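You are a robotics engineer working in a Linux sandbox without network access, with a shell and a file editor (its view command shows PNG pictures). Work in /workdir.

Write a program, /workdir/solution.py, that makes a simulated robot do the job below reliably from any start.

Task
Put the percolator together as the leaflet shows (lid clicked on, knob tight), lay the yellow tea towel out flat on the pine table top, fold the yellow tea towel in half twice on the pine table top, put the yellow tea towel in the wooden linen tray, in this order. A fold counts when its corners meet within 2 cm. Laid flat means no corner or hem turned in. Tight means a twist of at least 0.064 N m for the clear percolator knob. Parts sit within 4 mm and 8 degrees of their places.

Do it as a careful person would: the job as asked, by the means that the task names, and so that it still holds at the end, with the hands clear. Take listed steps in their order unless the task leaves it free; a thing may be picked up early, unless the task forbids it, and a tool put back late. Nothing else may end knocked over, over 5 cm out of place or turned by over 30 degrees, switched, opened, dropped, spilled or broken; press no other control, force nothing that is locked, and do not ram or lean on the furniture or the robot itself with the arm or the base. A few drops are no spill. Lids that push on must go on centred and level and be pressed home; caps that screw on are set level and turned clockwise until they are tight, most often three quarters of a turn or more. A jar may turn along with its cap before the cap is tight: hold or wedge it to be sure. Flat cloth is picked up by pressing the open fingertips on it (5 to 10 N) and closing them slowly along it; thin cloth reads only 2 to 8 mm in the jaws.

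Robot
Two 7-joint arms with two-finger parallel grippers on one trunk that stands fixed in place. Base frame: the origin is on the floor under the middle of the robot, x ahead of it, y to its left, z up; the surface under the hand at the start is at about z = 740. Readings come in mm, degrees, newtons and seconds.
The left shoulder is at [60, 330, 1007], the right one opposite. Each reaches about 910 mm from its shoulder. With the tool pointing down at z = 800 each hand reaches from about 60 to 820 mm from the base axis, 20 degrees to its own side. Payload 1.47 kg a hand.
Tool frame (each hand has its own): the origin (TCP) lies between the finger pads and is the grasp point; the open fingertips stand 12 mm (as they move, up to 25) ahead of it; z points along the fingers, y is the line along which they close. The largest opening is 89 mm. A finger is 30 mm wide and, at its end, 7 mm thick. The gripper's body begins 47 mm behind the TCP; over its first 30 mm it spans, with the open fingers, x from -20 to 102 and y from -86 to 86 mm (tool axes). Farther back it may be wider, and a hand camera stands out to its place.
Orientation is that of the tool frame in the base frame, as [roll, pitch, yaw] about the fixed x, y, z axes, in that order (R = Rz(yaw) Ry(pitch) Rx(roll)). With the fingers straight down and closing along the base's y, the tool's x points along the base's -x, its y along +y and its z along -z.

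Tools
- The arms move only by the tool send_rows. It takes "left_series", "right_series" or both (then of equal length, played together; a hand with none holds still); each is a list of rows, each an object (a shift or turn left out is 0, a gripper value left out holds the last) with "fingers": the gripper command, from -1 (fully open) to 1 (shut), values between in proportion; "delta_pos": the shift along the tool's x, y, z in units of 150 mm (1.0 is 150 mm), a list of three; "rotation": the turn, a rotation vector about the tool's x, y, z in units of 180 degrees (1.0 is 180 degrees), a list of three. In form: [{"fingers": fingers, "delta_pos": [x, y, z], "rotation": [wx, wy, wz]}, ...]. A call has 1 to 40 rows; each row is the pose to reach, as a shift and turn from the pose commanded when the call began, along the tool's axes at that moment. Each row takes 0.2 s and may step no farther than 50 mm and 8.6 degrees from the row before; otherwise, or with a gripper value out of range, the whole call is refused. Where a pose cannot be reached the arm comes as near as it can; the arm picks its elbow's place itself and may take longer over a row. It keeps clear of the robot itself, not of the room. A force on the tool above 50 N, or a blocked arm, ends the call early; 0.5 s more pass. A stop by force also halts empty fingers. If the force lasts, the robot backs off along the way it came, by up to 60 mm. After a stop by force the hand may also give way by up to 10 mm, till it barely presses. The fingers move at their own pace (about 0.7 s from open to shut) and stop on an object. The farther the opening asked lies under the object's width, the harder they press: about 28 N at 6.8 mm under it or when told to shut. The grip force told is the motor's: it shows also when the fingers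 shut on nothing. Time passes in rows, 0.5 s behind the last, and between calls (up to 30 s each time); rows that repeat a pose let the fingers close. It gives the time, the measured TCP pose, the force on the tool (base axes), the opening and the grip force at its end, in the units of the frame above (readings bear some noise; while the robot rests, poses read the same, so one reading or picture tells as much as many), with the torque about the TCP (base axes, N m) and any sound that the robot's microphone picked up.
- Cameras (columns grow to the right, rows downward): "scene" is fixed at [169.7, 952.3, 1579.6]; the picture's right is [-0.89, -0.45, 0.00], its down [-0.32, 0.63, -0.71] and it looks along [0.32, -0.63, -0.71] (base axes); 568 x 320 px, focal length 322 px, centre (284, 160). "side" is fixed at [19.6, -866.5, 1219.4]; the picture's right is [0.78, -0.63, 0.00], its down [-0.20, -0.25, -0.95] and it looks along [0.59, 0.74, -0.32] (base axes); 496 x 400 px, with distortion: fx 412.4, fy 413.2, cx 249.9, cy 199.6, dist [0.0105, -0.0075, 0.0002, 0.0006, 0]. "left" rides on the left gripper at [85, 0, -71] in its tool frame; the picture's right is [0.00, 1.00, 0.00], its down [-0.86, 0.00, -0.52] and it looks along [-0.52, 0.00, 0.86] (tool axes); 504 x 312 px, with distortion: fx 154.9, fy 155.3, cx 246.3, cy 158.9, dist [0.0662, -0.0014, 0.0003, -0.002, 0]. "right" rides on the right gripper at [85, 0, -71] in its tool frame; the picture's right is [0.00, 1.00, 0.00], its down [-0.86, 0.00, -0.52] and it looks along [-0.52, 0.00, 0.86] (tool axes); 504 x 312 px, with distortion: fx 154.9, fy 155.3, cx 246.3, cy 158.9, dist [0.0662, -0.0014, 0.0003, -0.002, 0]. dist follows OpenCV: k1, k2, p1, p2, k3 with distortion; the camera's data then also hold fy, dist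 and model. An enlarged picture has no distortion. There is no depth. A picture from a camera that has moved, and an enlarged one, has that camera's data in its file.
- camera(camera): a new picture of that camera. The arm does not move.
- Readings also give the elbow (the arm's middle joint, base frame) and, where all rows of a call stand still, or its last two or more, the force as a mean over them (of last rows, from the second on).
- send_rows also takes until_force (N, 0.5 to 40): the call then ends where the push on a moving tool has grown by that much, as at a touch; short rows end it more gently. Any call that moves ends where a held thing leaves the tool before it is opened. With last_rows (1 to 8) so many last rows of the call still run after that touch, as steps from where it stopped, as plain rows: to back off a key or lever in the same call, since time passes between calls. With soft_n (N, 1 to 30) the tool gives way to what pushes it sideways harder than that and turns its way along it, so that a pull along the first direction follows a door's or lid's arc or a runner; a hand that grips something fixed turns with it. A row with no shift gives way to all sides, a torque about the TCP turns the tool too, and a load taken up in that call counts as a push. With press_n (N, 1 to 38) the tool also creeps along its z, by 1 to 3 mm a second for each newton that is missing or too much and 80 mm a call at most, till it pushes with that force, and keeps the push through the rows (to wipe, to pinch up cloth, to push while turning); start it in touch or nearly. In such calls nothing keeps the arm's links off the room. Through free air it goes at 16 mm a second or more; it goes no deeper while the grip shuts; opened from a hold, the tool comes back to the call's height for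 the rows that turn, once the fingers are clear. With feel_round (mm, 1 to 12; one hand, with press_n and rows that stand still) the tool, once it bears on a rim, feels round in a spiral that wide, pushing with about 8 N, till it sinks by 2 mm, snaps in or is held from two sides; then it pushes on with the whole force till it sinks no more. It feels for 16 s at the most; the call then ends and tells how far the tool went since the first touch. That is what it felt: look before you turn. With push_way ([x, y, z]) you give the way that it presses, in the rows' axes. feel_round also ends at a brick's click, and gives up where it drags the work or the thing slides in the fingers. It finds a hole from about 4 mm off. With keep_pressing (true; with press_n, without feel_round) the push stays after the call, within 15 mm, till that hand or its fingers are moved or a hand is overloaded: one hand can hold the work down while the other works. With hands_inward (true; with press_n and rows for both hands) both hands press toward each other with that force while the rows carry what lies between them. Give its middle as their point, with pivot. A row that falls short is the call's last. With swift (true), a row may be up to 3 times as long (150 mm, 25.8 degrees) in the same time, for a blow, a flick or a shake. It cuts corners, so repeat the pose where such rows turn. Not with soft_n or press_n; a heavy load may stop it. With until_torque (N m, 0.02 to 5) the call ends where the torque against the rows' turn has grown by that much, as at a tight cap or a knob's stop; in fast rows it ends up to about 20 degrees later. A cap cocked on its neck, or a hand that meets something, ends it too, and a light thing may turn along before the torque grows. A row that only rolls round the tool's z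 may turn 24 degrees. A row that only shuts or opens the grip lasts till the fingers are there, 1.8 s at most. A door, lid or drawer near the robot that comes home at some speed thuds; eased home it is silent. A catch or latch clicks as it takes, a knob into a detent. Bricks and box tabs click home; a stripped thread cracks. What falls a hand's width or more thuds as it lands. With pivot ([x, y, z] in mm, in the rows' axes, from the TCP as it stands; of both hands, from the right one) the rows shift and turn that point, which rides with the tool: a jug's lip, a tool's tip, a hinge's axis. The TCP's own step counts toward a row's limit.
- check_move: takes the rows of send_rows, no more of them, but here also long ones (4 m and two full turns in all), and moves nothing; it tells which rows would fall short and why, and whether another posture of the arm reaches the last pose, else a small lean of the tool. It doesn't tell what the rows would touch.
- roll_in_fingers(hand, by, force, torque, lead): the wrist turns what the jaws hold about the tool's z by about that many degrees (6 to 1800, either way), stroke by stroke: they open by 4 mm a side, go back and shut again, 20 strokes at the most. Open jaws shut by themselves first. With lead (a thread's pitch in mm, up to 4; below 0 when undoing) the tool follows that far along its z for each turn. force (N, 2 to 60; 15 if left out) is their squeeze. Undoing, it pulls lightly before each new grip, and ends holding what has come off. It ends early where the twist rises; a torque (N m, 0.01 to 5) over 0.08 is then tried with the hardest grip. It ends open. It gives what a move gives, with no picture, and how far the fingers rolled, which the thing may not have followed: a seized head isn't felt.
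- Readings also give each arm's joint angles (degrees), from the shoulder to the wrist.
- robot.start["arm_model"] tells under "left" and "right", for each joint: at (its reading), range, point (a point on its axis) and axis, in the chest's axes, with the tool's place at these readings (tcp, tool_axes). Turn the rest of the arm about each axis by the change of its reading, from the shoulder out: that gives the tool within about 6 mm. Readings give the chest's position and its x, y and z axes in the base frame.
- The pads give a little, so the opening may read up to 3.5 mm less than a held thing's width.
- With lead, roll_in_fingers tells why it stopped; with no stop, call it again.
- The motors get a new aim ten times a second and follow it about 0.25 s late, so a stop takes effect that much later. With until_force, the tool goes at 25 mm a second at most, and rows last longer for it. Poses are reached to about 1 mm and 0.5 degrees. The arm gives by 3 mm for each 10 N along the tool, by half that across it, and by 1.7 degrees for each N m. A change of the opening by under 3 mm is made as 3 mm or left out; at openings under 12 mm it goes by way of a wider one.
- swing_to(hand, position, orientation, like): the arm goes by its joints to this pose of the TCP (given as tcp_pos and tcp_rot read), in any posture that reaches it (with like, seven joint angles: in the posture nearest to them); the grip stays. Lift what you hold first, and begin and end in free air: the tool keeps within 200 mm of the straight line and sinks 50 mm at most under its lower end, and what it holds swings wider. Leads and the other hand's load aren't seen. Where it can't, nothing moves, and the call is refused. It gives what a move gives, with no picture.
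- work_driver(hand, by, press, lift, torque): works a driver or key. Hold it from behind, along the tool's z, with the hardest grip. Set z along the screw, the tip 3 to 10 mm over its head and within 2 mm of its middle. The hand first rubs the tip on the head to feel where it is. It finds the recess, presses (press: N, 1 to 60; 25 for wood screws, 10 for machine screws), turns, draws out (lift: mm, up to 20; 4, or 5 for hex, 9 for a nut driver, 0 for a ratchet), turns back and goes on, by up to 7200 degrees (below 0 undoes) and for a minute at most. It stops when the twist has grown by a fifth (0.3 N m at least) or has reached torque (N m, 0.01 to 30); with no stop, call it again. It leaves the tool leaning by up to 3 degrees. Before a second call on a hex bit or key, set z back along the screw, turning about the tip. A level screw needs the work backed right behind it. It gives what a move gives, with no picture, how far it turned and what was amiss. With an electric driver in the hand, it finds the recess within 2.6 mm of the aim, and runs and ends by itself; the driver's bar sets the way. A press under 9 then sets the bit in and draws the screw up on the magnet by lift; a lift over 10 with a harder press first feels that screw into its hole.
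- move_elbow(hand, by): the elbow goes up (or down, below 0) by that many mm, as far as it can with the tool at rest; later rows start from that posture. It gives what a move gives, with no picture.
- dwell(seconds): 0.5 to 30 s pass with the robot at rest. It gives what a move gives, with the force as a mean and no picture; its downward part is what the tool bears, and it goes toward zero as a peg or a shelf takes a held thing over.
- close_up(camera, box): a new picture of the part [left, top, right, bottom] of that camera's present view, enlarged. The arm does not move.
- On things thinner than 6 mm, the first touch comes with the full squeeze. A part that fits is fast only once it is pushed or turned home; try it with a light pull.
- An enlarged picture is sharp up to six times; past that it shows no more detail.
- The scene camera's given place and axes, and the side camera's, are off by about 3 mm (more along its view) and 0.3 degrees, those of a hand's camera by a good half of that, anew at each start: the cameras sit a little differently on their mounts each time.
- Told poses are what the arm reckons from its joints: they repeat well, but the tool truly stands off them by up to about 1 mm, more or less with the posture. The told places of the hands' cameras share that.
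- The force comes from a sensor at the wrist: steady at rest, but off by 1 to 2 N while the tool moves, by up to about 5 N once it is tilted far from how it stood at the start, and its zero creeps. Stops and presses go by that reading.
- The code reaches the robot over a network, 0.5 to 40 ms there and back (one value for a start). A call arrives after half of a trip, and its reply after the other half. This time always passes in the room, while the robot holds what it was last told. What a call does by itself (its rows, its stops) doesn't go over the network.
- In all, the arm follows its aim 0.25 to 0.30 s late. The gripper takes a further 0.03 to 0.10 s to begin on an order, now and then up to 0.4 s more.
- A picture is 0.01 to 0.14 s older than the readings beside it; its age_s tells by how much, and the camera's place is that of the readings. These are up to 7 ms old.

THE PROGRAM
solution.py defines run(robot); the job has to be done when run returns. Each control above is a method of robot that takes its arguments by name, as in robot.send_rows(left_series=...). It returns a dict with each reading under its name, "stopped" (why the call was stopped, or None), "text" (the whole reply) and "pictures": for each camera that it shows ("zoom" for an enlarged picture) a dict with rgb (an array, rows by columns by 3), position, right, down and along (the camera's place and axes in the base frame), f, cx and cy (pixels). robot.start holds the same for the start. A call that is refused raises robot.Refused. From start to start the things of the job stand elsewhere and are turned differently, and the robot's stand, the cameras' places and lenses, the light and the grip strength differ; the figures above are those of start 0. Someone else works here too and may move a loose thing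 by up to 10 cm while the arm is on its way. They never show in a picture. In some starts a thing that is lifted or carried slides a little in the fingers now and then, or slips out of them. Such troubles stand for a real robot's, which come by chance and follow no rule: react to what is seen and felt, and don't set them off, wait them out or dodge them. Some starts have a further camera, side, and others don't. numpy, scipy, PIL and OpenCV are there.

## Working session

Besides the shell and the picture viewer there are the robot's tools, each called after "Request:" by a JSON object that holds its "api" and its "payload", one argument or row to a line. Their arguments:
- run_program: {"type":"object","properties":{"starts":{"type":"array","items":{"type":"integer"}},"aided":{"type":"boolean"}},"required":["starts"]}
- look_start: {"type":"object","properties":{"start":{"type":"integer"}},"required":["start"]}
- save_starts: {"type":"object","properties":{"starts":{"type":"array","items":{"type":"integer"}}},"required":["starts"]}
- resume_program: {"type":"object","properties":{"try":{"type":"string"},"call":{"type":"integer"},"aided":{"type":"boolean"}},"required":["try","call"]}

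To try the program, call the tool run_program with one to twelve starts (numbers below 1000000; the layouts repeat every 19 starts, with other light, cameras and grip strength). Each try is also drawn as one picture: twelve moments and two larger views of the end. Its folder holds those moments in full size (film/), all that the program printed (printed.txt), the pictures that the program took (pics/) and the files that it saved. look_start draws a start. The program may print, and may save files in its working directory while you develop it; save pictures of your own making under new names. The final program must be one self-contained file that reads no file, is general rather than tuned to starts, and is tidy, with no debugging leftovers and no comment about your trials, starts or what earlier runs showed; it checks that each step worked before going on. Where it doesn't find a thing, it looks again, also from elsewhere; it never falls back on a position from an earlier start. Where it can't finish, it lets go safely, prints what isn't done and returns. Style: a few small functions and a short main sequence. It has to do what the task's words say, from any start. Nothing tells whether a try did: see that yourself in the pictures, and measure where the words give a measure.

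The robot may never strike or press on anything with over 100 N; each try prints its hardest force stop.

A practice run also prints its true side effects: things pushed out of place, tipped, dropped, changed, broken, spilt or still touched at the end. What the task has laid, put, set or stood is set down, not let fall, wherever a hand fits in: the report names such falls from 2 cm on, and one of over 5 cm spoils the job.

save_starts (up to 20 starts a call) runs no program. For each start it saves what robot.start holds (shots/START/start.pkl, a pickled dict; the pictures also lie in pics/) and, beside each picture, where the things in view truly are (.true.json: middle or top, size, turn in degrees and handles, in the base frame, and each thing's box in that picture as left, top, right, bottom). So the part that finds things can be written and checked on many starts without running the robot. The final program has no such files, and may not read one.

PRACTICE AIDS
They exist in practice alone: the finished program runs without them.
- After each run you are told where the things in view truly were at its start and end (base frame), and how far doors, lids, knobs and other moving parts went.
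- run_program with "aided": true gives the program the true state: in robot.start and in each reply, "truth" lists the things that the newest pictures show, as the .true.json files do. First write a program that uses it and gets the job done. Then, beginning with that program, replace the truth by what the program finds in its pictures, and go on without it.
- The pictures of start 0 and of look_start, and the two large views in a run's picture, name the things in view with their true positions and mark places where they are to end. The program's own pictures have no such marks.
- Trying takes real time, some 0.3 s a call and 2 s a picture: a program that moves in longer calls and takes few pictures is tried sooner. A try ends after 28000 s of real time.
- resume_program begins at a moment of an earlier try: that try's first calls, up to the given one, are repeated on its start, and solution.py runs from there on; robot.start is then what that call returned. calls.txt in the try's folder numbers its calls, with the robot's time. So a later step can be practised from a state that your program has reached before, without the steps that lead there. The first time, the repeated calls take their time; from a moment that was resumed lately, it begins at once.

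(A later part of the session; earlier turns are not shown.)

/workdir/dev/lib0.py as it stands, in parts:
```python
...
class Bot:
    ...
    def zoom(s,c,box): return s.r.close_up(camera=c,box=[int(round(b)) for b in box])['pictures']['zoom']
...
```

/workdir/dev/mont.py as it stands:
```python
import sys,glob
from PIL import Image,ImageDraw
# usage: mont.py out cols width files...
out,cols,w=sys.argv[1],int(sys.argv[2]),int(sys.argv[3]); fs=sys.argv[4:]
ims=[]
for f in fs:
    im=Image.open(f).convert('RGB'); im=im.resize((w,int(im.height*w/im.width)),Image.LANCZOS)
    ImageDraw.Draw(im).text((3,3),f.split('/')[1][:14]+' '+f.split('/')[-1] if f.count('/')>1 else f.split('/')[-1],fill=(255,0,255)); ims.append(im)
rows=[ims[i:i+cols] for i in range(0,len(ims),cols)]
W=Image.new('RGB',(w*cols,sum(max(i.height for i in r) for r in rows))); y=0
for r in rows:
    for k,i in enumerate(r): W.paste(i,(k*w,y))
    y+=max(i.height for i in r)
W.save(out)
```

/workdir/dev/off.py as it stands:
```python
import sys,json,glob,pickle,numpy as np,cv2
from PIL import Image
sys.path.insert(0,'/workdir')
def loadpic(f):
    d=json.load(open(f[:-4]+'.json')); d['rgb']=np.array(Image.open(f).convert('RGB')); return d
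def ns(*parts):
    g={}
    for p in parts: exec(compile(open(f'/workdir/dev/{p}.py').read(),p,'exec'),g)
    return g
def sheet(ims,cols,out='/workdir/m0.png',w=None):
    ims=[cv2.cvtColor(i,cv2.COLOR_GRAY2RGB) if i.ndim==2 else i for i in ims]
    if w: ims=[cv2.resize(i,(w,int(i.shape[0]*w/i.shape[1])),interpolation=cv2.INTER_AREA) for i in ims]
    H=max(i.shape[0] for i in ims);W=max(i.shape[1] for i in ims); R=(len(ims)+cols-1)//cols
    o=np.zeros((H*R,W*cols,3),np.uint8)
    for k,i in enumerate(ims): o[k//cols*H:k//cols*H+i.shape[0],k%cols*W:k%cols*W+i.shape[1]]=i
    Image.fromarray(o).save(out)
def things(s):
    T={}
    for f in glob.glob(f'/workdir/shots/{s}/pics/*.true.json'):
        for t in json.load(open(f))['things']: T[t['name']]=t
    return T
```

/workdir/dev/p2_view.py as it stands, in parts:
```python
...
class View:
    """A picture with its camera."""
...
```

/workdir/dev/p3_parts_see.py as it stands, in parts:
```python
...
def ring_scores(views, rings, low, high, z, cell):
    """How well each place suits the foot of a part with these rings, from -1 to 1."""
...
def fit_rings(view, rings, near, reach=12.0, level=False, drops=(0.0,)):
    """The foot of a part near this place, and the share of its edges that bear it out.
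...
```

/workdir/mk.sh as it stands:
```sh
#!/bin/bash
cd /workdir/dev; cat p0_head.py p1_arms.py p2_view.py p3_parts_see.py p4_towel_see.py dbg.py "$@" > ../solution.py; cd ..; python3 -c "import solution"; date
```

Request:
{"api": "run_program", "payload": {
  "starts": [13,2,14,24,35,49,101,102],
  "aided": true
}}

```text
start 13: the program ran to its end; ended at 84 s after 80 calls; force stops 1, the hardest at 50 N; side effects: none; picture: runs/012_start13/film.png
truly, at the start (base frame, mm): percolator pot middle [539.0, 284.0, 802.0], turned 103.0 degrees; pump stem middle [396.0, 270.0, 808.0], turned -95.0 degrees; grounds basket middle [401.0, 363.0, 764.0], turned -95.0 degrees; spreader plate middle [288.0, 294.0, 750.0], turned -95.0 degrees; percolator lid middle [302.0, 418.0, 756.0], turned -95.0 degrees; clear percolator knob middle [412.0, 451.0, 758.0], turned -95.0 degrees; yellow tea towel middle [446.0, 49.0, 768.0], its own corners [[354.0, -13.0, 741.0], [435.0, 108.0, 741.0], [387.0, 149.0, 741.0], [505.0, -71.0, 741.0]], 21% lying open; pine table top top [620.0, 48.0, 740.0], turned 90.0 degrees; linen box top [421.0, -290.0, 746.0], turned -97.0 degrees; wooden linen tray middle [421.0, -290.0, 762.0], turned -97.0 degrees; percolator leaflet middle [720.0, 48.0, 873.0], turned -90.0 degrees; draining tray middle [346.0, 364.0, 746.0], turned -95.0 degrees
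truly, at the end (base frame, mm): percolator pot middle [539.0, 284.0, 802.0], turned 103.0 degrees; pump stem middle [541.0, 274.0, 808.0], turned -93.0 degrees; grounds basket middle [542.0, 274.0, 834.0], turned -107.0 degrees; spreader plate middle [542.0, 274.0, 860.0], turned -92.0 degrees; percolator lid middle [319.0, 362.0, 756.0], turned -95.0 degrees; clear percolator knob middle [412.0, 451.0, 758.0], turned -95.0 degrees; yellow tea towel middle [446.0, 49.0, 768.0], its own corners [[354.0, -13.0, 741.0], [435.0, 108.0, 741.0], [387.0, 149.0, 741.0], [505.0, -71.0, 741.0]], 21% lying open; pine table top top [620.0, 48.0, 740.0], turned 90.0 degrees; linen box top [421.0, -290.0, 746.0], turned -97.0 degrees; percolator leaflet middle [720.0, 48.0, 873.0], turned -90.0 degrees; wooden linen tray middle [421.0, -290.0, 762.0], turned -97.0 degrees; pump leaflet middle [929.0, 273.0, 873.0], turned -90.0 degrees; draining tray middle [346.0, 364.0, 746.0], turned -95.0 degrees; swivel spout middle [650.0, 605.0, 792.0], turned -90.0 degrees; spout rest middle [653.0, 605.0, 763.0], turned -90.0 degrees

start 2: the program ran to its end; ended at 132 s after 125 calls; force stops 0; side effects: none; picture: runs/012_start2/film.png
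truly, at the start (base frame, mm): percolator pot middle [570.0, 303.0, 802.0], turned 85.0 degrees; pump stem middle [438.0, 140.0, 808.0], turned -85.0 degrees; grounds basket middle [427.0, 232.0, 764.0], turned -85.0 degrees; spreader plate middle [327.0, 146.0, 750.0], turned -85.0 degrees; percolator lid middle [321.0, 271.0, 756.0], turned -85.0 degrees; clear percolator knob middle [423.0, 321.0, 758.0], turned -85.0 degrees; yellow tea towel middle [436.0, -98.0, 770.0], its own corners [[349.0, -153.0, 741.0], [428.0, -42.0, 741.0], [373.0, -4.0, 741.0], [545.0, -186.0, 781.0]], 19% lying open; pine table top top [620.0, -52.0, 740.0], turned 90.0 degrees; linen box top [427.0, -305.0, 746.0], turned -66.0 degrees; draining tray middle [373.0, 225.0, 746.0], turned -85.0 degrees; wooden linen tray middle [427.0, -305.0, 762.0], turned -66.0 degrees
truly, at the end (base frame, mm): percolator pot middle [576.0, 302.0, 802.0], turned 78.0 degrees; pump stem middle [574.0, 292.0, 808.0], turned -70.0 degrees; grounds basket middle [574.0, 292.0, 834.0], turned -82.0 degrees; spreader plate middle [575.0, 292.0, 860.0], turned -62.0 degrees; percolator lid middle [574.0, 293.0, 872.0], turned -85.0 degrees; clear percolator knob middle [574.0, 293.0, 890.0], turned 95.0 degrees; yellow tea towel middle [436.0, -98.0, 770.0], its own corners [[349.0, -153.0, 741.0], [428.0, -42.0, 741.0], [373.0, -4.0, 741.0], [545.0, -186.0, 781.0]], 19% lying open; pine table top top [620.0, -52.0, 740.0], turned 90.0 degrees; linen box top [427.0, -305.0, 746.0], turned -66.0 degrees; swivel spout middle [650.0, 505.0, 792.0], turned -90.0 degrees; draining tray middle [373.0, 225.0, 746.0], turned -85.0 degrees; spout rest middle [653.0, 505.0, 763.0], turned -90.0 degrees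; wooden linen tray middle [427.0, -305.0, 762.0], turned -66.0 degrees; nylon bearing ring middle [555.0, 605.0, 744.0], turned -90.0 degrees; pump leaflet middle [929.0, 173.0, 873.0], turned -90.0 degrees; percolator leaflet middle [720.0, -52.0, 873.0], turned -90.0 degrees

start 14: the program ran to its end; ended at 80 s after 80 calls; force stops 1, the hardest at 50 N; side effects: none; picture: runs/012_start14/film.png
truly, at the start (base frame, mm): percolator pot middle [592.0, 458.0, 802.0], turned -95.0 degrees; pump stem middle [425.0, 320.0, 808.0], turned -97.0 degrees; grounds basket middle [433.0, 412.0, 764.0], turned -97.0 degrees; spreader plate middle [318.0, 348.0, 750.0], turned -97.0 degrees; percolator lid middle [336.0, 471.0, 756.0], turned -97.0 degrees; clear percolator knob middle [447.0, 500.0, 758.0], turned -97.0 degrees; yellow tea towel middle [423.0, 42.0, 767.0], its own corners [[333.0, -22.0, 741.0], [399.0, 74.0, 741.0], [370.0, 124.0, 741.0], [503.0, -60.0, 741.0]], 20% lying open; pine table top top [620.0, 98.0, 740.0], turned 90.0 degrees; linen box top [430.0, -255.0, 746.0], turned -97.0 degrees; percolator leaflet middle [670.0, 143.0, 873.0], turned -80.0 degrees; wooden linen tray middle [430.0, -255.0, 762.0], turned -97.0 degrees; draining tray middle [378.0, 416.0, 746.0], turned -97.0 degrees
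truly, at the end (base frame, mm): percolator pot middle [593.0, 458.0, 802.0], turned -95.0 degrees; pump stem middle [594.0, 468.0, 808.0], turned -80.0 degrees; grounds basket middle [594.0, 469.0, 834.0], turned -94.0 degrees; spreader plate middle [595.0, 469.0, 860.0], turned -87.0 degrees; percolator lid middle [335.0, 416.0, 756.0], turned -97.0 degrees; clear percolator knob middle [447.0, 500.0, 758.0], turned -97.0 degrees; yellow tea towel middle [423.0, 42.0, 767.0], its own corners [[333.0, -22.0, 741.0], [399.0, 74.0, 741.0], [370.0, 124.0, 741.0], [503.0, -60.0, 741.0]], 20% lying open; pine table top top [620.0, 98.0, 740.0], turned 90.0 degrees; linen box top [430.0, -255.0, 746.0], turned -97.0 degrees; swivel spout middle [650.0, 655.0, 792.0], turned -90.0 degrees; spout rest middle [653.0, 655.0, 763.0], turned -90.0 degrees; pump leaflet middle [929.0, 322.0, 873.0], turned -90.0 degrees; percolator leaflet middle [670.0, 143.0, 873.0], turned -80.0 degrees; wooden linen tray middle [430.0, -255.0, 762.0], turned -97.0 degrees; draining tray middle [378.0, 416.0, 746.0], turned -97.0 degrees; blue index button middle [635.0, 765.0, 745.0], turned -90.0 degrees

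start 24: the program ran to its end; ended at 127 s after 125 calls; force stops 0; side effects: none; picture: runs/012_start24/film.png
truly, at the start (base frame, mm): percolator pot middle [557.0, 432.0, 802.0], turned 156.0 degrees; pump stem middle [402.0, 332.0, 808.0], turned -88.0 degrees; grounds basket middle [396.0, 425.0, 764.0], turned -88.0 degrees; spreader plate middle [291.0, 343.0, 750.0], turned -88.0 degrees; percolator lid middle [291.0, 468.0, 756.0], turned -88.0 degrees; clear percolator knob middle [396.0, 514.0, 758.0], turned -88.0 degrees; yellow tea towel middle [452.0, 87.0, 769.0], its own corners [[370.0, 15.0, 741.0], [440.0, 128.0, 741.0], [395.0, 167.0, 741.0], [536.0, 0.0, 741.0]], 19% lying open; pine table top top [620.0, 98.0, 740.0], turned 90.0 degrees; linen box top [436.0, -236.0, 746.0], turned -94.0 degrees; draining tray middle [341.0, 420.0, 746.0], turned -88.0 degrees; percolator leaflet middle [714.0, 105.0, 873.0], turned -90.0 degrees; wooden linen tray middle [436.0, -236.0, 762.0], turned -94.0 degrees
truly, at the end (base frame, mm): percolator pot middle [565.0, 433.0, 802.0], turned 141.0 degrees; pump stem middle [573.0, 426.0, 808.0], turned -92.0 degrees; grounds basket middle [573.0, 426.0, 834.0], turned -108.0 degrees; spreader plate middle [573.0, 426.0, 860.0], turned -96.0 degrees; percolator lid middle [572.0, 427.0, 872.0], turned -122.0 degrees; clear percolator knob middle [572.0, 427.0, 890.0], turned 88.0 degrees; yellow tea towel middle [452.0, 87.0, 769.0], its own corners [[370.0, 15.0, 741.0], [440.0, 128.0, 741.0], [395.0, 167.0, 741.0], [536.0, 0.0, 741.0]], 19% lying open; pine table top top [620.0, 98.0, 740.0], turned 90.0 degrees; linen box top [436.0, -236.0, 746.0], turned -94.0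 degrees; swivel spout middle [650.0, 655.0, 792.0], turned -90.0 degrees; spout rest middle [653.0, 655.0, 763.0], turned -90.0 degrees; draining tray middle [341.0, 420.0, 746.0], turned -88.0 degrees; wooden linen tray middle [436.0, -236.0, 762.0], turned -94.0 degrees; percolator leaflet middle [714.0, 105.0, 873.0], turned -90.0 degrees; pump leaflet middle [929.0, 322.0, 873.0], turned -90.0 degrees; blue index button middle [635.0, 765.0, 745.0], turned -90.0 degrees

start 35: the program ran to its end; ended at 133 s after 125 calls; force stops 0; side effects: none; picture: runs/012_start35/film.png
truly, at the start (base frame, mm): percolator pot middle [596.0, 311.0, 802.0], turned -80.0 degrees; pump stem middle [407.0, 247.0, 808.0], turned -87.0 degrees; grounds basket middle [400.0, 340.0, 764.0], turned -87.0 degrees; spreader plate middle [297.0, 257.0, 750.0], turned -87.0 degrees; percolator lid middle [295.0, 382.0, 756.0], turned -87.0 degrees; clear percolator knob middle [399.0, 429.0, 758.0], turned -87.0 degrees; yellow tea towel middle [385.0, -25.0, 768.0], its own corners [[306.0, -89.0, 741.0], [376.0, 28.0, 741.0], [331.0, 61.0, 741.0], [475.0, -124.0, 741.0]], 21% lying open; pine table top top [620.0, -2.0, 740.0], turned 90.0 degrees; linen box top [416.0, -283.0, 746.0], turned -116.0 degrees; draining tray middle [345.0, 335.0, 746.0], turned -87.0 degrees; wooden linen tray middle [416.0, -283.0, 762.0], turned -116.0 degrees; swivel spout middle [650.0, 555.0, 792.0], turned -90.0 degrees; spout rest middle [653.0, 555.0, 763.0], turned -90.0 degrees; percolator leaflet middle [720.0, -2.0, 873.0], turned -90.0 degrees
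truly, at the end (base frame, mm): percolator pot middle [601.0, 307.0, 802.0], turned -81.0 degrees; pump stem middle [600.0, 316.0, 808.0], turned -76.0 degrees; grounds basket middle [600.0, 316.0, 834.0], turned -91.0 degrees; spreader plate middle [601.0, 316.0, 860.0], turned -72.0 degrees; percolator lid middle [600.0, 316.0, 872.0], turned -104.0 degrees; clear percolator knob middle [600.0, 316.0, 890.0], turned 95.0 degrees; yellow tea towel middle [385.0, -25.0, 768.0], its own corners [[306.0, -89.0, 741.0], [376.0, 28.0, 741.0], [331.0, 61.0, 741.0], [475.0, -124.0, 741.0]], 21% lying open; pine table top top [620.0, -2.0, 740.0], turned 90.0 degrees; linen box top [416.0, -283.0, 746.0], turned -116.0 degrees; swivel spout middle [650.0, 555.0, 792.0], turned -90.0 degrees; spout rest middle [653.0, 555.0, 763.0], turned -90.0 degrees; wooden linen tray middle [416.0, -283.0, 762.0], turned -116.0 degrees; draining tray middle [345.0, 335.0, 746.0], turned -87.0 degrees; pump leaflet middle [929.0, 223.0, 873.0], turned -90.0 degrees; percolator leaflet middle [720.0, -2.0, 873.0], turned -90.0 degrees

start 49: the program ran to its end; ended at 135 s after 125 calls; force stops 0; side effects: none; picture: runs/012_start49/film.png
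truly, at the start (base frame, mm): percolator pot middle [592.0, 484.0, 802.0], turned 75.0 degrees; pump stem middle [421.0, 294.0, 808.0], turned -96.0 degrees; grounds basket middle [428.0, 387.0, 764.0], turned -96.0 degrees; spreader plate middle [313.0, 320.0, 750.0], turned -96.0 degrees; percolator lid middle [330.0, 444.0, 756.0], turned -96.0 degrees; clear percolator knob middle [440.0, 475.0, 758.0], turned -96.0 degrees; yellow tea towel middle [403.0, 50.0, 766.0], its own corners [[327.0, -33.0, 741.0], [378.0, 94.0, 741.0], [346.0, 115.0, 741.0], [518.0, -13.0, 743.0]], 20% lying open; pine table top top [620.0, 98.0, 740.0], turned 90.0 degrees; linen box top [406.0, -227.0, 746.0], turned -90.0 degrees; draining tray middle [373.0, 390.0, 746.0], turned -96.0 degrees; wooden linen tray middle [406.0, -227.0, 762.0], turned -90.0 degrees; percolator leaflet middle [713.0, 83.0, 873.0], turned -91.0 degrees
truly, at the end (base frame, mm): percolator pot middle [598.0, 482.0, 802.0], turned 82.0 degrees; pump stem middle [597.0, 472.0, 808.0], turned -68.0 degrees; grounds basket middle [597.0, 471.0, 834.0], turned -82.0 degrees; spreader plate middle [598.0, 471.0, 860.0], turned -71.0 degrees; percolator lid middle [597.0, 472.0, 872.0], turned -97.0 degrees; clear percolator knob middle [597.0, 472.0, 890.0], turned 106.0 degrees; yellow tea towel middle [403.0, 50.0, 766.0], its own corners [[327.0, -33.0, 741.0], [378.0, 94.0, 741.0], [346.0, 115.0, 741.0], [518.0, -13.0, 743.0]], 20% lying open; pine table top top [620.0, 98.0, 740.0], turned 90.0 degrees; linen box top [406.0, -227.0, 746.0], turned -90.0 degrees; swivel spout middle [650.0, 655.0, 792.0], turned -90.0 degrees; spout rest middle [653.0, 655.0, 763.0], turned -90.0 degrees; draining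 tray middle [373.0, 390.0, 746.0], turned -96.0 degrees; wooden linen tray middle [406.0, -227.0, 762.0], turned -90.0 degrees; blue index button middle [635.0, 765.0, 745.0], turned -90.0 degrees; pump leaflet middle [929.0, 323.0, 873.0], turned -90.0 degrees; red index button middle [635.0, 825.0, 745.0], turned -90.0 degrees

start 101: the program ran to its end; ended at 136 s after 125 calls; force stops 0; side effects: none; picture: runs/012_start101/film.png
truly, at the start (base frame, mm): percolator pot middle [581.0, 331.0, 802.0], turned 137.0 degrees; pump stem middle [401.0, 176.0, 808.0], turned -89.0 degrees; grounds basket middle [397.0, 269.0, 764.0], turned -89.0 degrees; spreader plate middle [291.0, 190.0, 750.0], turned -89.0 degrees; percolator lid middle [294.0, 315.0, 756.0], turned -89.0 degrees; clear percolator knob middle [400.0, 358.0, 758.0], turned -89.0 degrees; yellow tea towel middle [452.0, -98.0, 767.0], its own corners [[369.0, -162.0, 741.0], [423.0, -44.0, 741.0], [389.0, -29.0, 741.0], [539.0, -188.0, 741.0]], 20% lying open; pine table top top [620.0, -52.0, 740.0], turned 90.0 degrees; linen box top [396.0, -347.0, 746.0], turned -86.0 degrees; percolator leaflet middle [687.0, -55.0, 873.0], turned -92.0 degrees; wooden linen tray middle [396.0, -347.0, 762.0], turned -86.0 degrees; draining tray middle [343.0, 265.0, 746.0], turned -89.0 degrees
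truly, at the end (base frame, mm): percolator pot middle [582.0, 330.0, 802.0], turned 141.0 degrees; pump stem middle [590.0, 325.0, 808.0], turned -60.0 degrees; grounds basket middle [591.0, 325.0, 834.0], turned -75.0 degrees; spreader plate middle [591.0, 325.0, 860.0], turned -48.0 degrees; percolator lid middle [590.0, 324.0, 872.0], turned -83.0 degrees; clear percolator knob middle [590.0, 324.0, 890.0], turned 107.0 degrees; yellow tea towel middle [452.0, -98.0, 767.0], its own corners [[369.0, -162.0, 741.0], [423.0, -44.0, 741.0], [389.0, -29.0, 741.0], [539.0, -188.0, 741.0]], 20% lying open; pine table top top [620.0, -52.0, 740.0], turned 90.0 degrees; linen box top [396.0, -347.0, 746.0], turned -86.0 degrees; swivel spout middle [650.0, 505.0, 792.0], turned -90.0 degrees; spout rest middle [653.0, 505.0, 763.0], turned -90.0 degrees; wooden linen tray middle [396.0, -347.0, 762.0], turned -86.0 degrees; draining tray middle [343.0, 265.0, 746.0], turned -89.0 degrees; nylon bearing ring middle [555.0, 605.0, 744.0], turned -90.0 degrees; blue index button middle [635.0, 615.0, 745.0], turned -90.0 degrees; pump leaflet middle [929.0, 173.0, 873.0], turned -90.0 degrees

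start 102: the program ran to its end; ended at 138 s after 125 calls; force stops 0; side effects: none; picture: runs/012_start102/film.png
truly, at the start (base frame, mm): percolator pot middle [583.0, 284.0, 802.0], turned 156.0 degrees; pump stem middle [394.0, 192.0, 808.0], turned -94.0 degrees; grounds basket middle [398.0, 285.0, 764.0], turned -94.0 degrees; spreader plate middle [286.0, 215.0, 750.0], turned -94.0 degrees; percolator lid middle [299.0, 340.0, 756.0], turned -94.0 degrees; clear percolator knob middle [408.0, 374.0, 758.0], turned -94.0 degrees; yellow tea towel middle [450.0, -7.0, 768.0], its own corners [[366.0, -70.0, 741.0], [448.0, 29.0, 741.0], [396.0, 70.0, 741.0], [527.0, -123.0, 741.0]], 20% lying open; pine table top top [620.0, -2.0, 740.0], turned 90.0 degrees; linen box top [399.0, -338.0, 746.0], turned -98.0 degrees; draining tray middle [343.0, 286.0, 746.0], turned -94.0 degrees; percolator leaflet middle [697.0, -21.0, 873.0], turned -93.0 degrees
truly, at the end (base frame, mm): percolator pot middle [589.0, 278.0, 802.0], turned 174.0 degrees; pump stem middle [599.0, 277.0, 808.0], turned -60.0 degrees; grounds basket middle [600.0, 277.0, 834.0], turned -75.0 degrees; spreader plate middle [600.0, 277.0, 860.0], turned -56.0 degrees; percolator lid middle [599.0, 277.0, 872.0], turned -85.0 degrees; clear percolator knob middle [599.0, 277.0, 890.0], turned 111.0 degrees; yellow tea towel middle [450.0, -7.0, 768.0], its own corners [[366.0, -70.0, 741.0], [448.0, 29.0, 741.0], [396.0, 70.0, 741.0], [527.0, -123.0, 741.0]], 20% lying open; pine table top top [620.0, -2.0, 740.0], turned 90.0 degrees; linen box top [399.0, -338.0, 746.0], turned -98.0 degrees; swivel spout middle [650.0, 555.0, 792.0], turned -90.0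 degrees; wooden linen tray middle [399.0, -338.0, 762.0], turned -98.0 degrees; draining tray middle [343.0, 286.0, 746.0], turned -94.0 degrees; percolator leaflet middle [697.0, -21.0, 873.0], turned -93.0 degrees; spout rest middle [653.0, 555.0, 763.0], turned -90.0 degrees; pump leaflet middle [929.0, 223.0, 873.0], turned -90.0 degrees; nylon bearing ring middle [555.0, 655.0, 744.0], turned -90.0 degrees
```

```bash
cd /workdir && for s in 13 14; do echo == $s; cut -c9-200 runs/012_start$s/log.txt | tail -n 16 | head -9| sed 's/ q \[[^]]*\]//; s/  */ /g'; done; grep -h "SLID\|LOST" runs/012*/log.txt; echo == 24;  cut -c9-190 runs/012_start24/log.txt | sed -n '/pressed 12/,$p' | sed 's/ q \[[^]]*\]//; s/  */ /g'; grep -h "heard" runs/012*/log.txt | cut -c9-20,120-200; for s in 2 35 49 101 102; do grep -A2 "turn t" runs/012_start$s/log.txt | grep '^.\{8\}\[' | cut -c9- | tr '\n' ' '; echo; done;  grep -h "seen hover\|seen tray" runs/012*/log.txt | awk '{print $4,$5}' FS='[] ]+' | sort | uniq -c | head -0
```

```text
== 13
 seen spreader [286.1 294.69 743.9 ] 1.0 rel [ 72.82 0.51 160.8 ] near [287.5 294. 744. ] [([288.0, 294.0, 750.0], 0, [744.0, 756.0])]
spreader held t 57.7 l [286.7 295. 772.8 321. -0.08 0.06] F [0.3 0. 0.2] gap 16.0 27.7 
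 seen tray spreader [284.39 295.15 764.99] 0.82 rel [ 1.44 -0.88 27.21] near [286.1 294.9 763.4] [([287.0, 294.0, 770.0], 0, [764.0, 776.0])]
 seen pot [539.24 275.9 739.51] 1.0 rel [ 73.13 -0.56 205.56] near [539. 275.64 739.09] [([539.0, 284.0, 802.0], 0, [740.0, 865.0])]
 seen tip [539.81 275.39 743.51] 1.0 rel [ 72.36 -0.61 201.56] near [539.24 275.9 743.51] []
hover t 65.9 l [540.1 275.8 913.3 323.6 -0.14 -0.02] F [ 0.3 -0.1 0.2] gap 16.0 27.7 
 seen hover spreader [537.9 276.09 886.27] 0.72 rel [ 1.9 -1.02 27.04] near [540.1 275.8 884.5] [([541.0, 274.0, 891.0], 0, [885.0, 897.0])]
 want [542.01 275.09]
over t 67.2 l [541.7 274.9 906.3 323.6 -0.14 -0.02] F [ 0.3 -0.1 -0.1] gap 16.0 27.6 
== 14
 seen spreader [315.87 348.35 743.93] 1.0 rel [ 72.05 0.11 160.97] near [316. 348. 744.] [([318.0, 348.0, 750.0], 0, [744.0, 756.0])]
spreader held t 54.3 l [315.7 348.7 771.7 333.9 -0.09 0.04] F [ 0.2 -0.1 0.4] gap 15.6 27.5 
 seen tray spreader [314.51 348.58 765.5 ] 0.82 rel [ 1.06 -0.01 26.61] near [315.5 348.1 764.4] [([317.0, 347.0, 770.0], 0, [764.0, 776.0])]
 seen pot [591.33 468.77 740.34] 1.0 rel [ 72.73 -0.89 205. ] near [591.45 468.88 740.64] [([592.0, 458.0, 802.0], 0, [740.0, 865.0])]
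 seen tip [591.93 469.18 744.34] 1.0 rel [ 72.25 -0.33 201. ] near [591.33 468.77 744.34] []
hover t 62.5 l [592.3 470. 913.5 344.6 0.19 -0.05] F [ 0.2 0.2 -0.2] gap 15.6 28.2 
 seen hover spreader [590.84 470.35 887.1 ] 0.79 rel [ 1.59 -0.05 26.4 ] near [592.3 470. 885.8] [([594.0, 469.0, 892.0], 0, [886.0, 898.0])]
 want [593.39 468.83]
over t 63.8 l [593.6 469.5 904.8 344.6 0.17 -0.15] F [ 0. 0.3 -0.1] gap 15.6 27.8 
[   23] SLID stem 5.203918233092509
[   23] SLID stem 5.588633866355281
[   90] LOST lid
[   89] LOST lid
[   82] SLID lid 4.897846331208484
== 24
pressed 12 t 82.9 l [572.2 426.3 898.7 341. 0.25 0.12] F [-4.3 -1.1 11.1] gap 31.9 27.9 
pressed 20 t 84.7 l [573. 426. 895.8 340.9 0.25 0.12] F [-7.6 -1.6 19.5] gap 31.9 28.3 heard: snap
 seen knob [400.54 517.63 744. ] 0.51 rel [ 72.3 2.93 160.52] near [401.5 514.5 744. ] [([396.0, 514.0, 758.0], 0, [744.0, 773.0])]
knob held t 93.6 l [400.3 517.3 772.8 358.2 -0.1 -0.1] F [0.1 0. 0. ] gap 40.3 28.0 
 seen tray knob [407.87 519.92 759.22] 0.92 rel [-7.45 2.71 34.07] near [400.4 517.5 764.5] [([396.0, 518.0, 779.0], 1, [764.0, 794.0])]
 seen lid [572.61 429.33 853.92] 0.99 rel [71.85 -0.37 90.88] near [571.76 428.98 859. ] [([567.0, 428.0, 872.0], 0, [859.0, 884.0])]
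hover t 100.9 l [572.3 429.7 933.7 341.1 0.06 0.19] F [ 0.4 -0.2 -0.1] gap 40.3 27.9 
 seen hover knob [579.84 430.47 899.91] 0.94 rel [-6.88 3.05 33.8 ] near [572.3 429.7 904.9] [([568.0, 432.0, 920.0], 1, [905.0, 935.0])]
 want [571.62 426.45]
over t 102.0 l [571.7 426.5 921.4 341.1 0.06 0.19] F [ 0.2 -0.2 -0.5] gap 40.3 27.4 
down t 103.6 l [571.9 426.8 905.4 341.1 0. 0. ] F [ 0.2 -0.2 0.1] gap 40.3 28.5 stopped in row 6 (left hand): the force on the tool changed by a
 foot z 876.6 875
 [('knob', [567.0, 429.0, 891.0], -104.0, 0, 877.0), (' lid', [567.0, 429.0, 872.0], -107.0, 0, 859.0), (' pot', [558.0, 432.0, 802.0], 156.0, 0, 740.0)]
press t 104.8 l [572.3 426.9 905.5 341.1 0. 0. ] F [-4.7 -1. 11.4] gap 40.3 28.1 
turn t 107.8 l [572.8 427. 904.8 261.2 0.18 0.48] F [-2.8 0.9 9.4] gap 40.3 27.9 
[0.03, 0.21, 0.04]
 [('knob', [573.0, 432.0, 891.0], 176.0, 0, 876.0), (' lid', [573.0, 432.0, 872.0], -114.0, 0, 859.0), (' pot', [565.0, 437.0, 802.0], 149.0, 0, 740.0)]
press t 114.2 l [572.1 427.1 898.9 340.8 0.09 -0.03] F [-3.9 1.4 11.5] gap 40.3 28.4 
turn t 117.0 l [572. 426.9 898.2 261. 0.02 0.1 ] F [-3.9 1. 9.9] gap 40.3 28.1 
[0.03, 0.19, 0.02]
 [('knob', [572.0, 430.0, 890.0], 102.0, 0, 876.0), (' lid', [572.0, 430.0, 872.0], -115.0, 0, 859.0), (' pot', [564.0, 435.0, 803.0], 148.0, 0, 740.0)]
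press t 123.7 l [572.6 427. 894.7 341.4 0.13 0.06] F [-2.8 0.2 10.7] gap 40.0 27.1 
turn t 125.0 l [573.3 425.5 894.8 326. 0.17 -0.11] F [-0.2 0. 1.2] gap 40.0 27.3 stopped in row 3 (left hand): the torque grew by the amoun
[0.03, 0.04, -0.01]
 [('knob', [572.0, 427.0, 890.0], 88.0, 0, 876.0), (' lid', [572.0, 427.0, 872.0], -122.0, 0, 859.0), (' pot', [565.0, 433.0, 802.0], 141.0, 0, 740.0)]
 [('knob', [572.0, 427.0, 890.0], 88.0, 0, 876.0), (' lid', [572.0, 427.0, 872.0], -122.0, 0, 859.0), (' pot', [565.0, 433.0, 802.0], 141.0, 0, 740.0)]
pressed 20 t 110  -5  55 154]  heard: snap
pressed 20 t 108  -6  55 155]  heard: snap
pressed 20 t 113  -5  54 154]  heard: snap
pressed 20 t 112  -2  54 152]  heard: snap
pressed 20 t 109  -6  55 154]  heard: snap
pressed 20 t 104  -1  56 151]  heard: snap
[0.01, 0.17, 0.01] [-0.01, 0.19, 0.01] [-0.08, 0.06, -0.03] 
[-0.02, 0.08, 0.01] [-0.01, 0.03, 0.01] [0.02, -0.01, 0.01] 
[0.02, -0.03, 0.02] [-0.06, 0.16, 0.03] [0.0, -0.05, 0.07] 
[-0.06, 0.05, 0.01] [0.01, 0.26, 0.02] [0.05, 0.03, 0.0] 
[0.01, 0.08, 0.01] [-0.06, 0.03, 0.01] [0.02, 0.04, 0.0] 
```

```bash
cd /workdir && for s in 13 14; do cut -c9-200 runs/012_start$s/log.txt | tail -n 5| sed 's/ q \[[^]]*\]//; s/  */ /g'; done; grep -B3 -A0 SLID runs/012*/log.txt | cut -c6-16,35-190| sed 's/ q \[[^]]*\]//; s/  */ /g'; for s in 2 24 35 49 101 102; do grep "seen  \(lid\|knob\)" runs/012_start$s/log.txt | head -2 | cut -c9-200 | sed 's/rel.*near[^]]*]//'; done; ls runs/012_start24/pics/*zoom.png | tail -4 | tr '\n' ' '; python3 dev/mont.py m0.png 6 330 $(for s in 2 24 35 49 101 102; do ls runs/012_start$s/pics/*zoom.png | tail -4 | head -1; done) $(for s in 2 24 35 49 101 102; do ls runs/012_start$s/pics/*zoom.png | tail -3 | head -1; done)
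```

```text
 seen lid [300.25 418.78 744.38] 1.0 rel [ 73.23 0.04 160.19] near [301. 418.5 744. ] [([302.0, 418.0, 756.0], 0, [744.0, 769.0])]
lid held t 77.8 l [300.5 418.7 791.4 350. -0.25 -0.26] F [ 0.3 -0.2 0. ] gap 0.0 22.4 
 seen tray lid [295.7 423.43 764.87] 0.47 rel [ 5.21 4.2 46.73] near [300.3 418.6 764.2] [([319.0, 362.0, 756.0], 0, [744.0, 769.0])]
 seen pot [539.12 275.86 739.48] 1.0 rel [ 72.38 0.39 205.32] near [539.24 275.9 739.51] [([539.0, 284.0, 802.0], 0, [740.0, 865.0])]
LOST lid
 seen lid [334.13 472. 744.95] 1.0 rel [ 72.91 -1.4 158.97] near [335.5 472.5 744. ] [([336.0, 471.0, 756.0], 0, [744.0, 769.0])]
lid held t 74.5 l [334.4 472.2 791.5 357.3 -0.21 -0.19] F [0.1 0.1 0.2] gap 0.0 21.2 
 seen tray lid [336.25 469.54 754.21] 0.35 rel [-2.27 -2.26 57.59] near [334.2 472.1 764.3] [([335.0, 416.0, 756.0], 0, [744.0, 769.0])]
 seen pot [591.51 468.76 740.47] 1.0 rel [ 72.08 0.5 205.03] near [591.33 468.77 740.34] [([593.0, 458.0, 802.0], 0, [740.0, 865.0])]
LOST lid
012_start10 seen pot [587.18 327.33 740.11] 1.0 rel [ 72.99 1.11 259.29] near [587.5 325.5 740. ] [([581.0, 331.0, 802.0], 0, [740.0, 865.0])]
012_start10hover t 24.5 l [586.7 326.9 999.9 329.8 0.04 -0.14] F [-0.2 0.2 -0.1] gap 8.0 27.6 
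012_start10 seen hover stem [587.1 327.03 885. ] 0.97 rel [ -0.08 0.52 114.9 ] near [586.7 326.9 890.2] [([588.0, 325.0, 948.0], 0, [884.0, 1012.0])]
012_start10SLID stem 5.203918233092509

012_start13 seen pot [539.31 275.59 739.37] 1.0 rel [ 72.91 -0. 260.81] near [541. 274.5 740. ] [([539.0, 284.0, 802.0], 0, [740.0, 865.0])]
012_start13over t 24.0 l [539.5 275.2 999.7 323.2 -0.02 0.14] F [ 0.1 -0.1 -0.5] gap 8.0 28.1 
012_start13 seen hover stem [539.15 274.72 884.11] 0.97 rel [ -0.21 -0.79 115.59] near [539.5 275.2 889.7] [([540.0, 274.0, 947.0], 0, [883.0, 1011.0])]
012_start13LID stem 5.588633866355281

012_start24 seen pot [571.76 428.98 735.02] 1.0 rel [ 72.27 -1.63 209.75] near [571.58 429.23 734.82] [([557.0, 432.0, 802.0], 0, [740.0, 865.0])]
012_start24over t 78.2 l [571.7 429.1 924.3 341. -0.25 -0.12] F [ 0.1 -0.2 -0.4] gap 31.9 27.9 
012_start24 seen hover lid [571.97 431.95 880.5 ] 0.88 rel [ 0.52 2.94 43.79] near [571.7 429.1 885.4] [([567.0, 431.0, 898.0], 0, [885.0, 911.0])]
012_start24LID lid 4.897846331208484
   seen  lid [322.28 269.62 742.6 ] 1.0  [([321.0, 271.0, 756.0], 0, [744.0, 769.0])]
   seen  knob [425.11 319.22 744.  ] 0.51  [([423.0, 321.0, 758.0], 0, [744.0, 773.0])]
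   seen  lid [296.09 471.   739.31] 1.0  [([291.0, 468.0, 756.0], 0, [744.0, 769.0])]
   seen  knob [400.54 517.63 744.  ] 0.51  [([396.0, 514.0, 758.0], 0, [744.0, 773.0])]
   seen  lid [292.41 382.18 744.89] 1.0  [([295.0, 382.0, 756.0], 0, [744.0, 769.0])]
   seen  knob [397.45 428.99 744.  ] 0.58  [([399.0, 429.0, 758.0], 0, [744.0, 773.0])]
   seen  lid [330.04 444.92 744.69] 1.0  [([330.0, 444.0, 756.0], 0, [744.0, 769.0])]
   seen  knob [440.38 476.75 744.  ] 0.61  [([440.0, 475.0, 758.0], 0, [744.0, 773.0])]
   seen  lid [292.5  316.49 745.26] 1.0  [([294.0, 315.0, 756.0], 0, [744.0, 769.0])]
   seen  knob [399.13 360.05 744.  ] 0.56  [([400.0, 358.0, 758.0], 0, [744.0, 773.0])]
   seen  lid [297.63 342.27 744.62] 1.0  [([299.0, 340.0, 756.0], 0, [744.0, 769.0])]
   seen  knob [407.46 376.9  744.  ] 0.58  [([408.0, 374.0, 758.0], 0, [744.0, 773.0])]
runs/012_start24/pics/106_zoom.png runs/012_start24/pics/111_zoom.png runs/012_start24/pics/116_zoom.png runs/012_start24/pics/119_zoom.png 
```

View /workdir/m0.png

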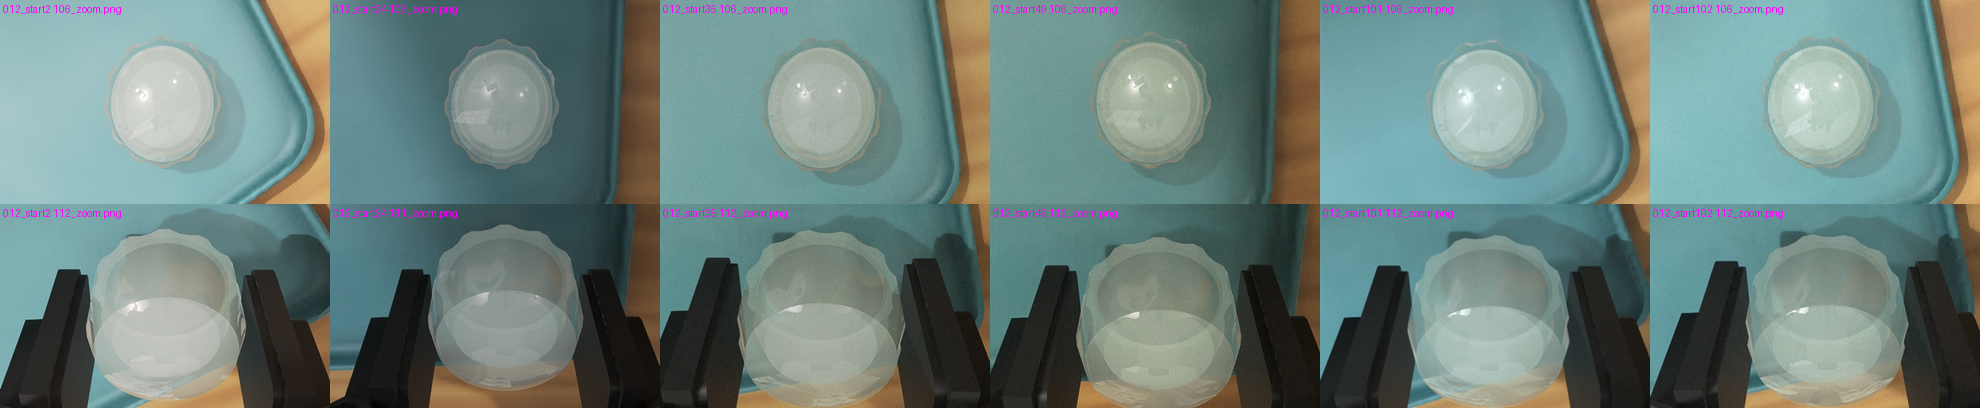

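```bash
cd /workdir/dev
cat > t3.py <<'E'
from off import *
g=ns('p0_head','p1_arms','p2_view','p3_parts_see'); globals().update(g)
np.set_printoptions(precision=2,suppress=True,linewidth=200)
bias={2:(1.3,-1.4,-1.4),24:(5.1,3,-4.7),35:(-2.6,.2,.9),49:(0,.9,.7),101:(-1.5,1.5,1.3),102:(-1.4,2.3,.6)}
tr={2:(423,321),24:(396,514),35:(399,429),49:(440,475),101:(400,358),102:(408,374)}
for s in bias:
    fs=sorted(glob.glob(f'/workdir/runs/012_start{s}/pics/*zoom.png')); out=[]
    for k,z in ((-4,744),(-3,764.5)):
        v=View(loadpic(fs[k])); v.eye-=bias[s]
        for ring in ([(17.0,19.4,1)],[(17.5,19.4,1)]):
            f,q=fit_rings(v,ring,np.r_[tr[s],z],10,True); f2,q2=fit_rings(v,ring,np.r_[tr[s],z],10,False)
            xy,sc=ring_scores([v],ring,np.subtract(tr[s],10),np.add(tr[s],10),z,1.5)
            out.append(f'{f[:2]-tr[s]} {q:.2f} dz{f2[2]-z:.1f} {q2:.2f} s{sc.max():.2f}')
    print(s,' | '.join(out))
E
python3 t3.py
```

```text
2 [0.11 0.78] 0.75 dz3.8 1.00 s0.70 | [0.34 0.72] 0.99 dz-2.4 1.00 s0.70 | [ 1.6  -1.26] 0.51 dz2.9 0.93 s0.70 | [ 2.02 -1.7 ] 0.88 dz0.6 0.93 s0.70
24 [-0.46 -0.81] 0.96 dz3.5 0.92 s0.80 | [-0.19 -0.61] 0.68 dz5.9 0.65 s0.81 | [2.32 2.22] 0.53 dz3.2 0.92 s0.77 | [2.66 2.95] 0.93 dz0.8 0.92 s0.78
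35 [-0.2  -0.23] 1.00 dz3.4 0.99 s0.73 | [-0.1  -0.39] 0.99 dz-2.7 0.99 s0.73 | [ 2.18 -1.6 ] 0.54 dz2.4 0.82 s0.60 | [ 2.76 -1.61] 0.82 dz0.2 0.81 s0.59
49 [-0.39 -0.  ] 0.92 dz3.5 0.97 s0.74 | [-0.13  0.01] 0.93 dz-2.6 0.97 s0.75 | [2.6  2.07] 0.58 dz3.4 0.82 s0.59 | [3.18 1.97] 0.72 dz1.2 0.81 s0.60
101 [-0.56  0.22] 1.00 dz3.1 0.94 s0.74 | [-0.28  0.23] 0.79 dz-3.0 0.94 s0.73 | [1.93 0.76] 0.56 dz2.3 0.86 s0.61 | [2.37 0.43] 0.86 dz-0.0 0.86 s0.60
102 [-0.1  -0.23] 1.00 dz3.3 1.00 s0.72 | [ 0.11 -0.17] 0.96 dz-2.8 1.00 s0.71 | [3.6  2.01] 0.58 dz2.9 0.75 s0.60 | [4.13 1.83] 0.75 dz0.7 0.74 s0.61
```

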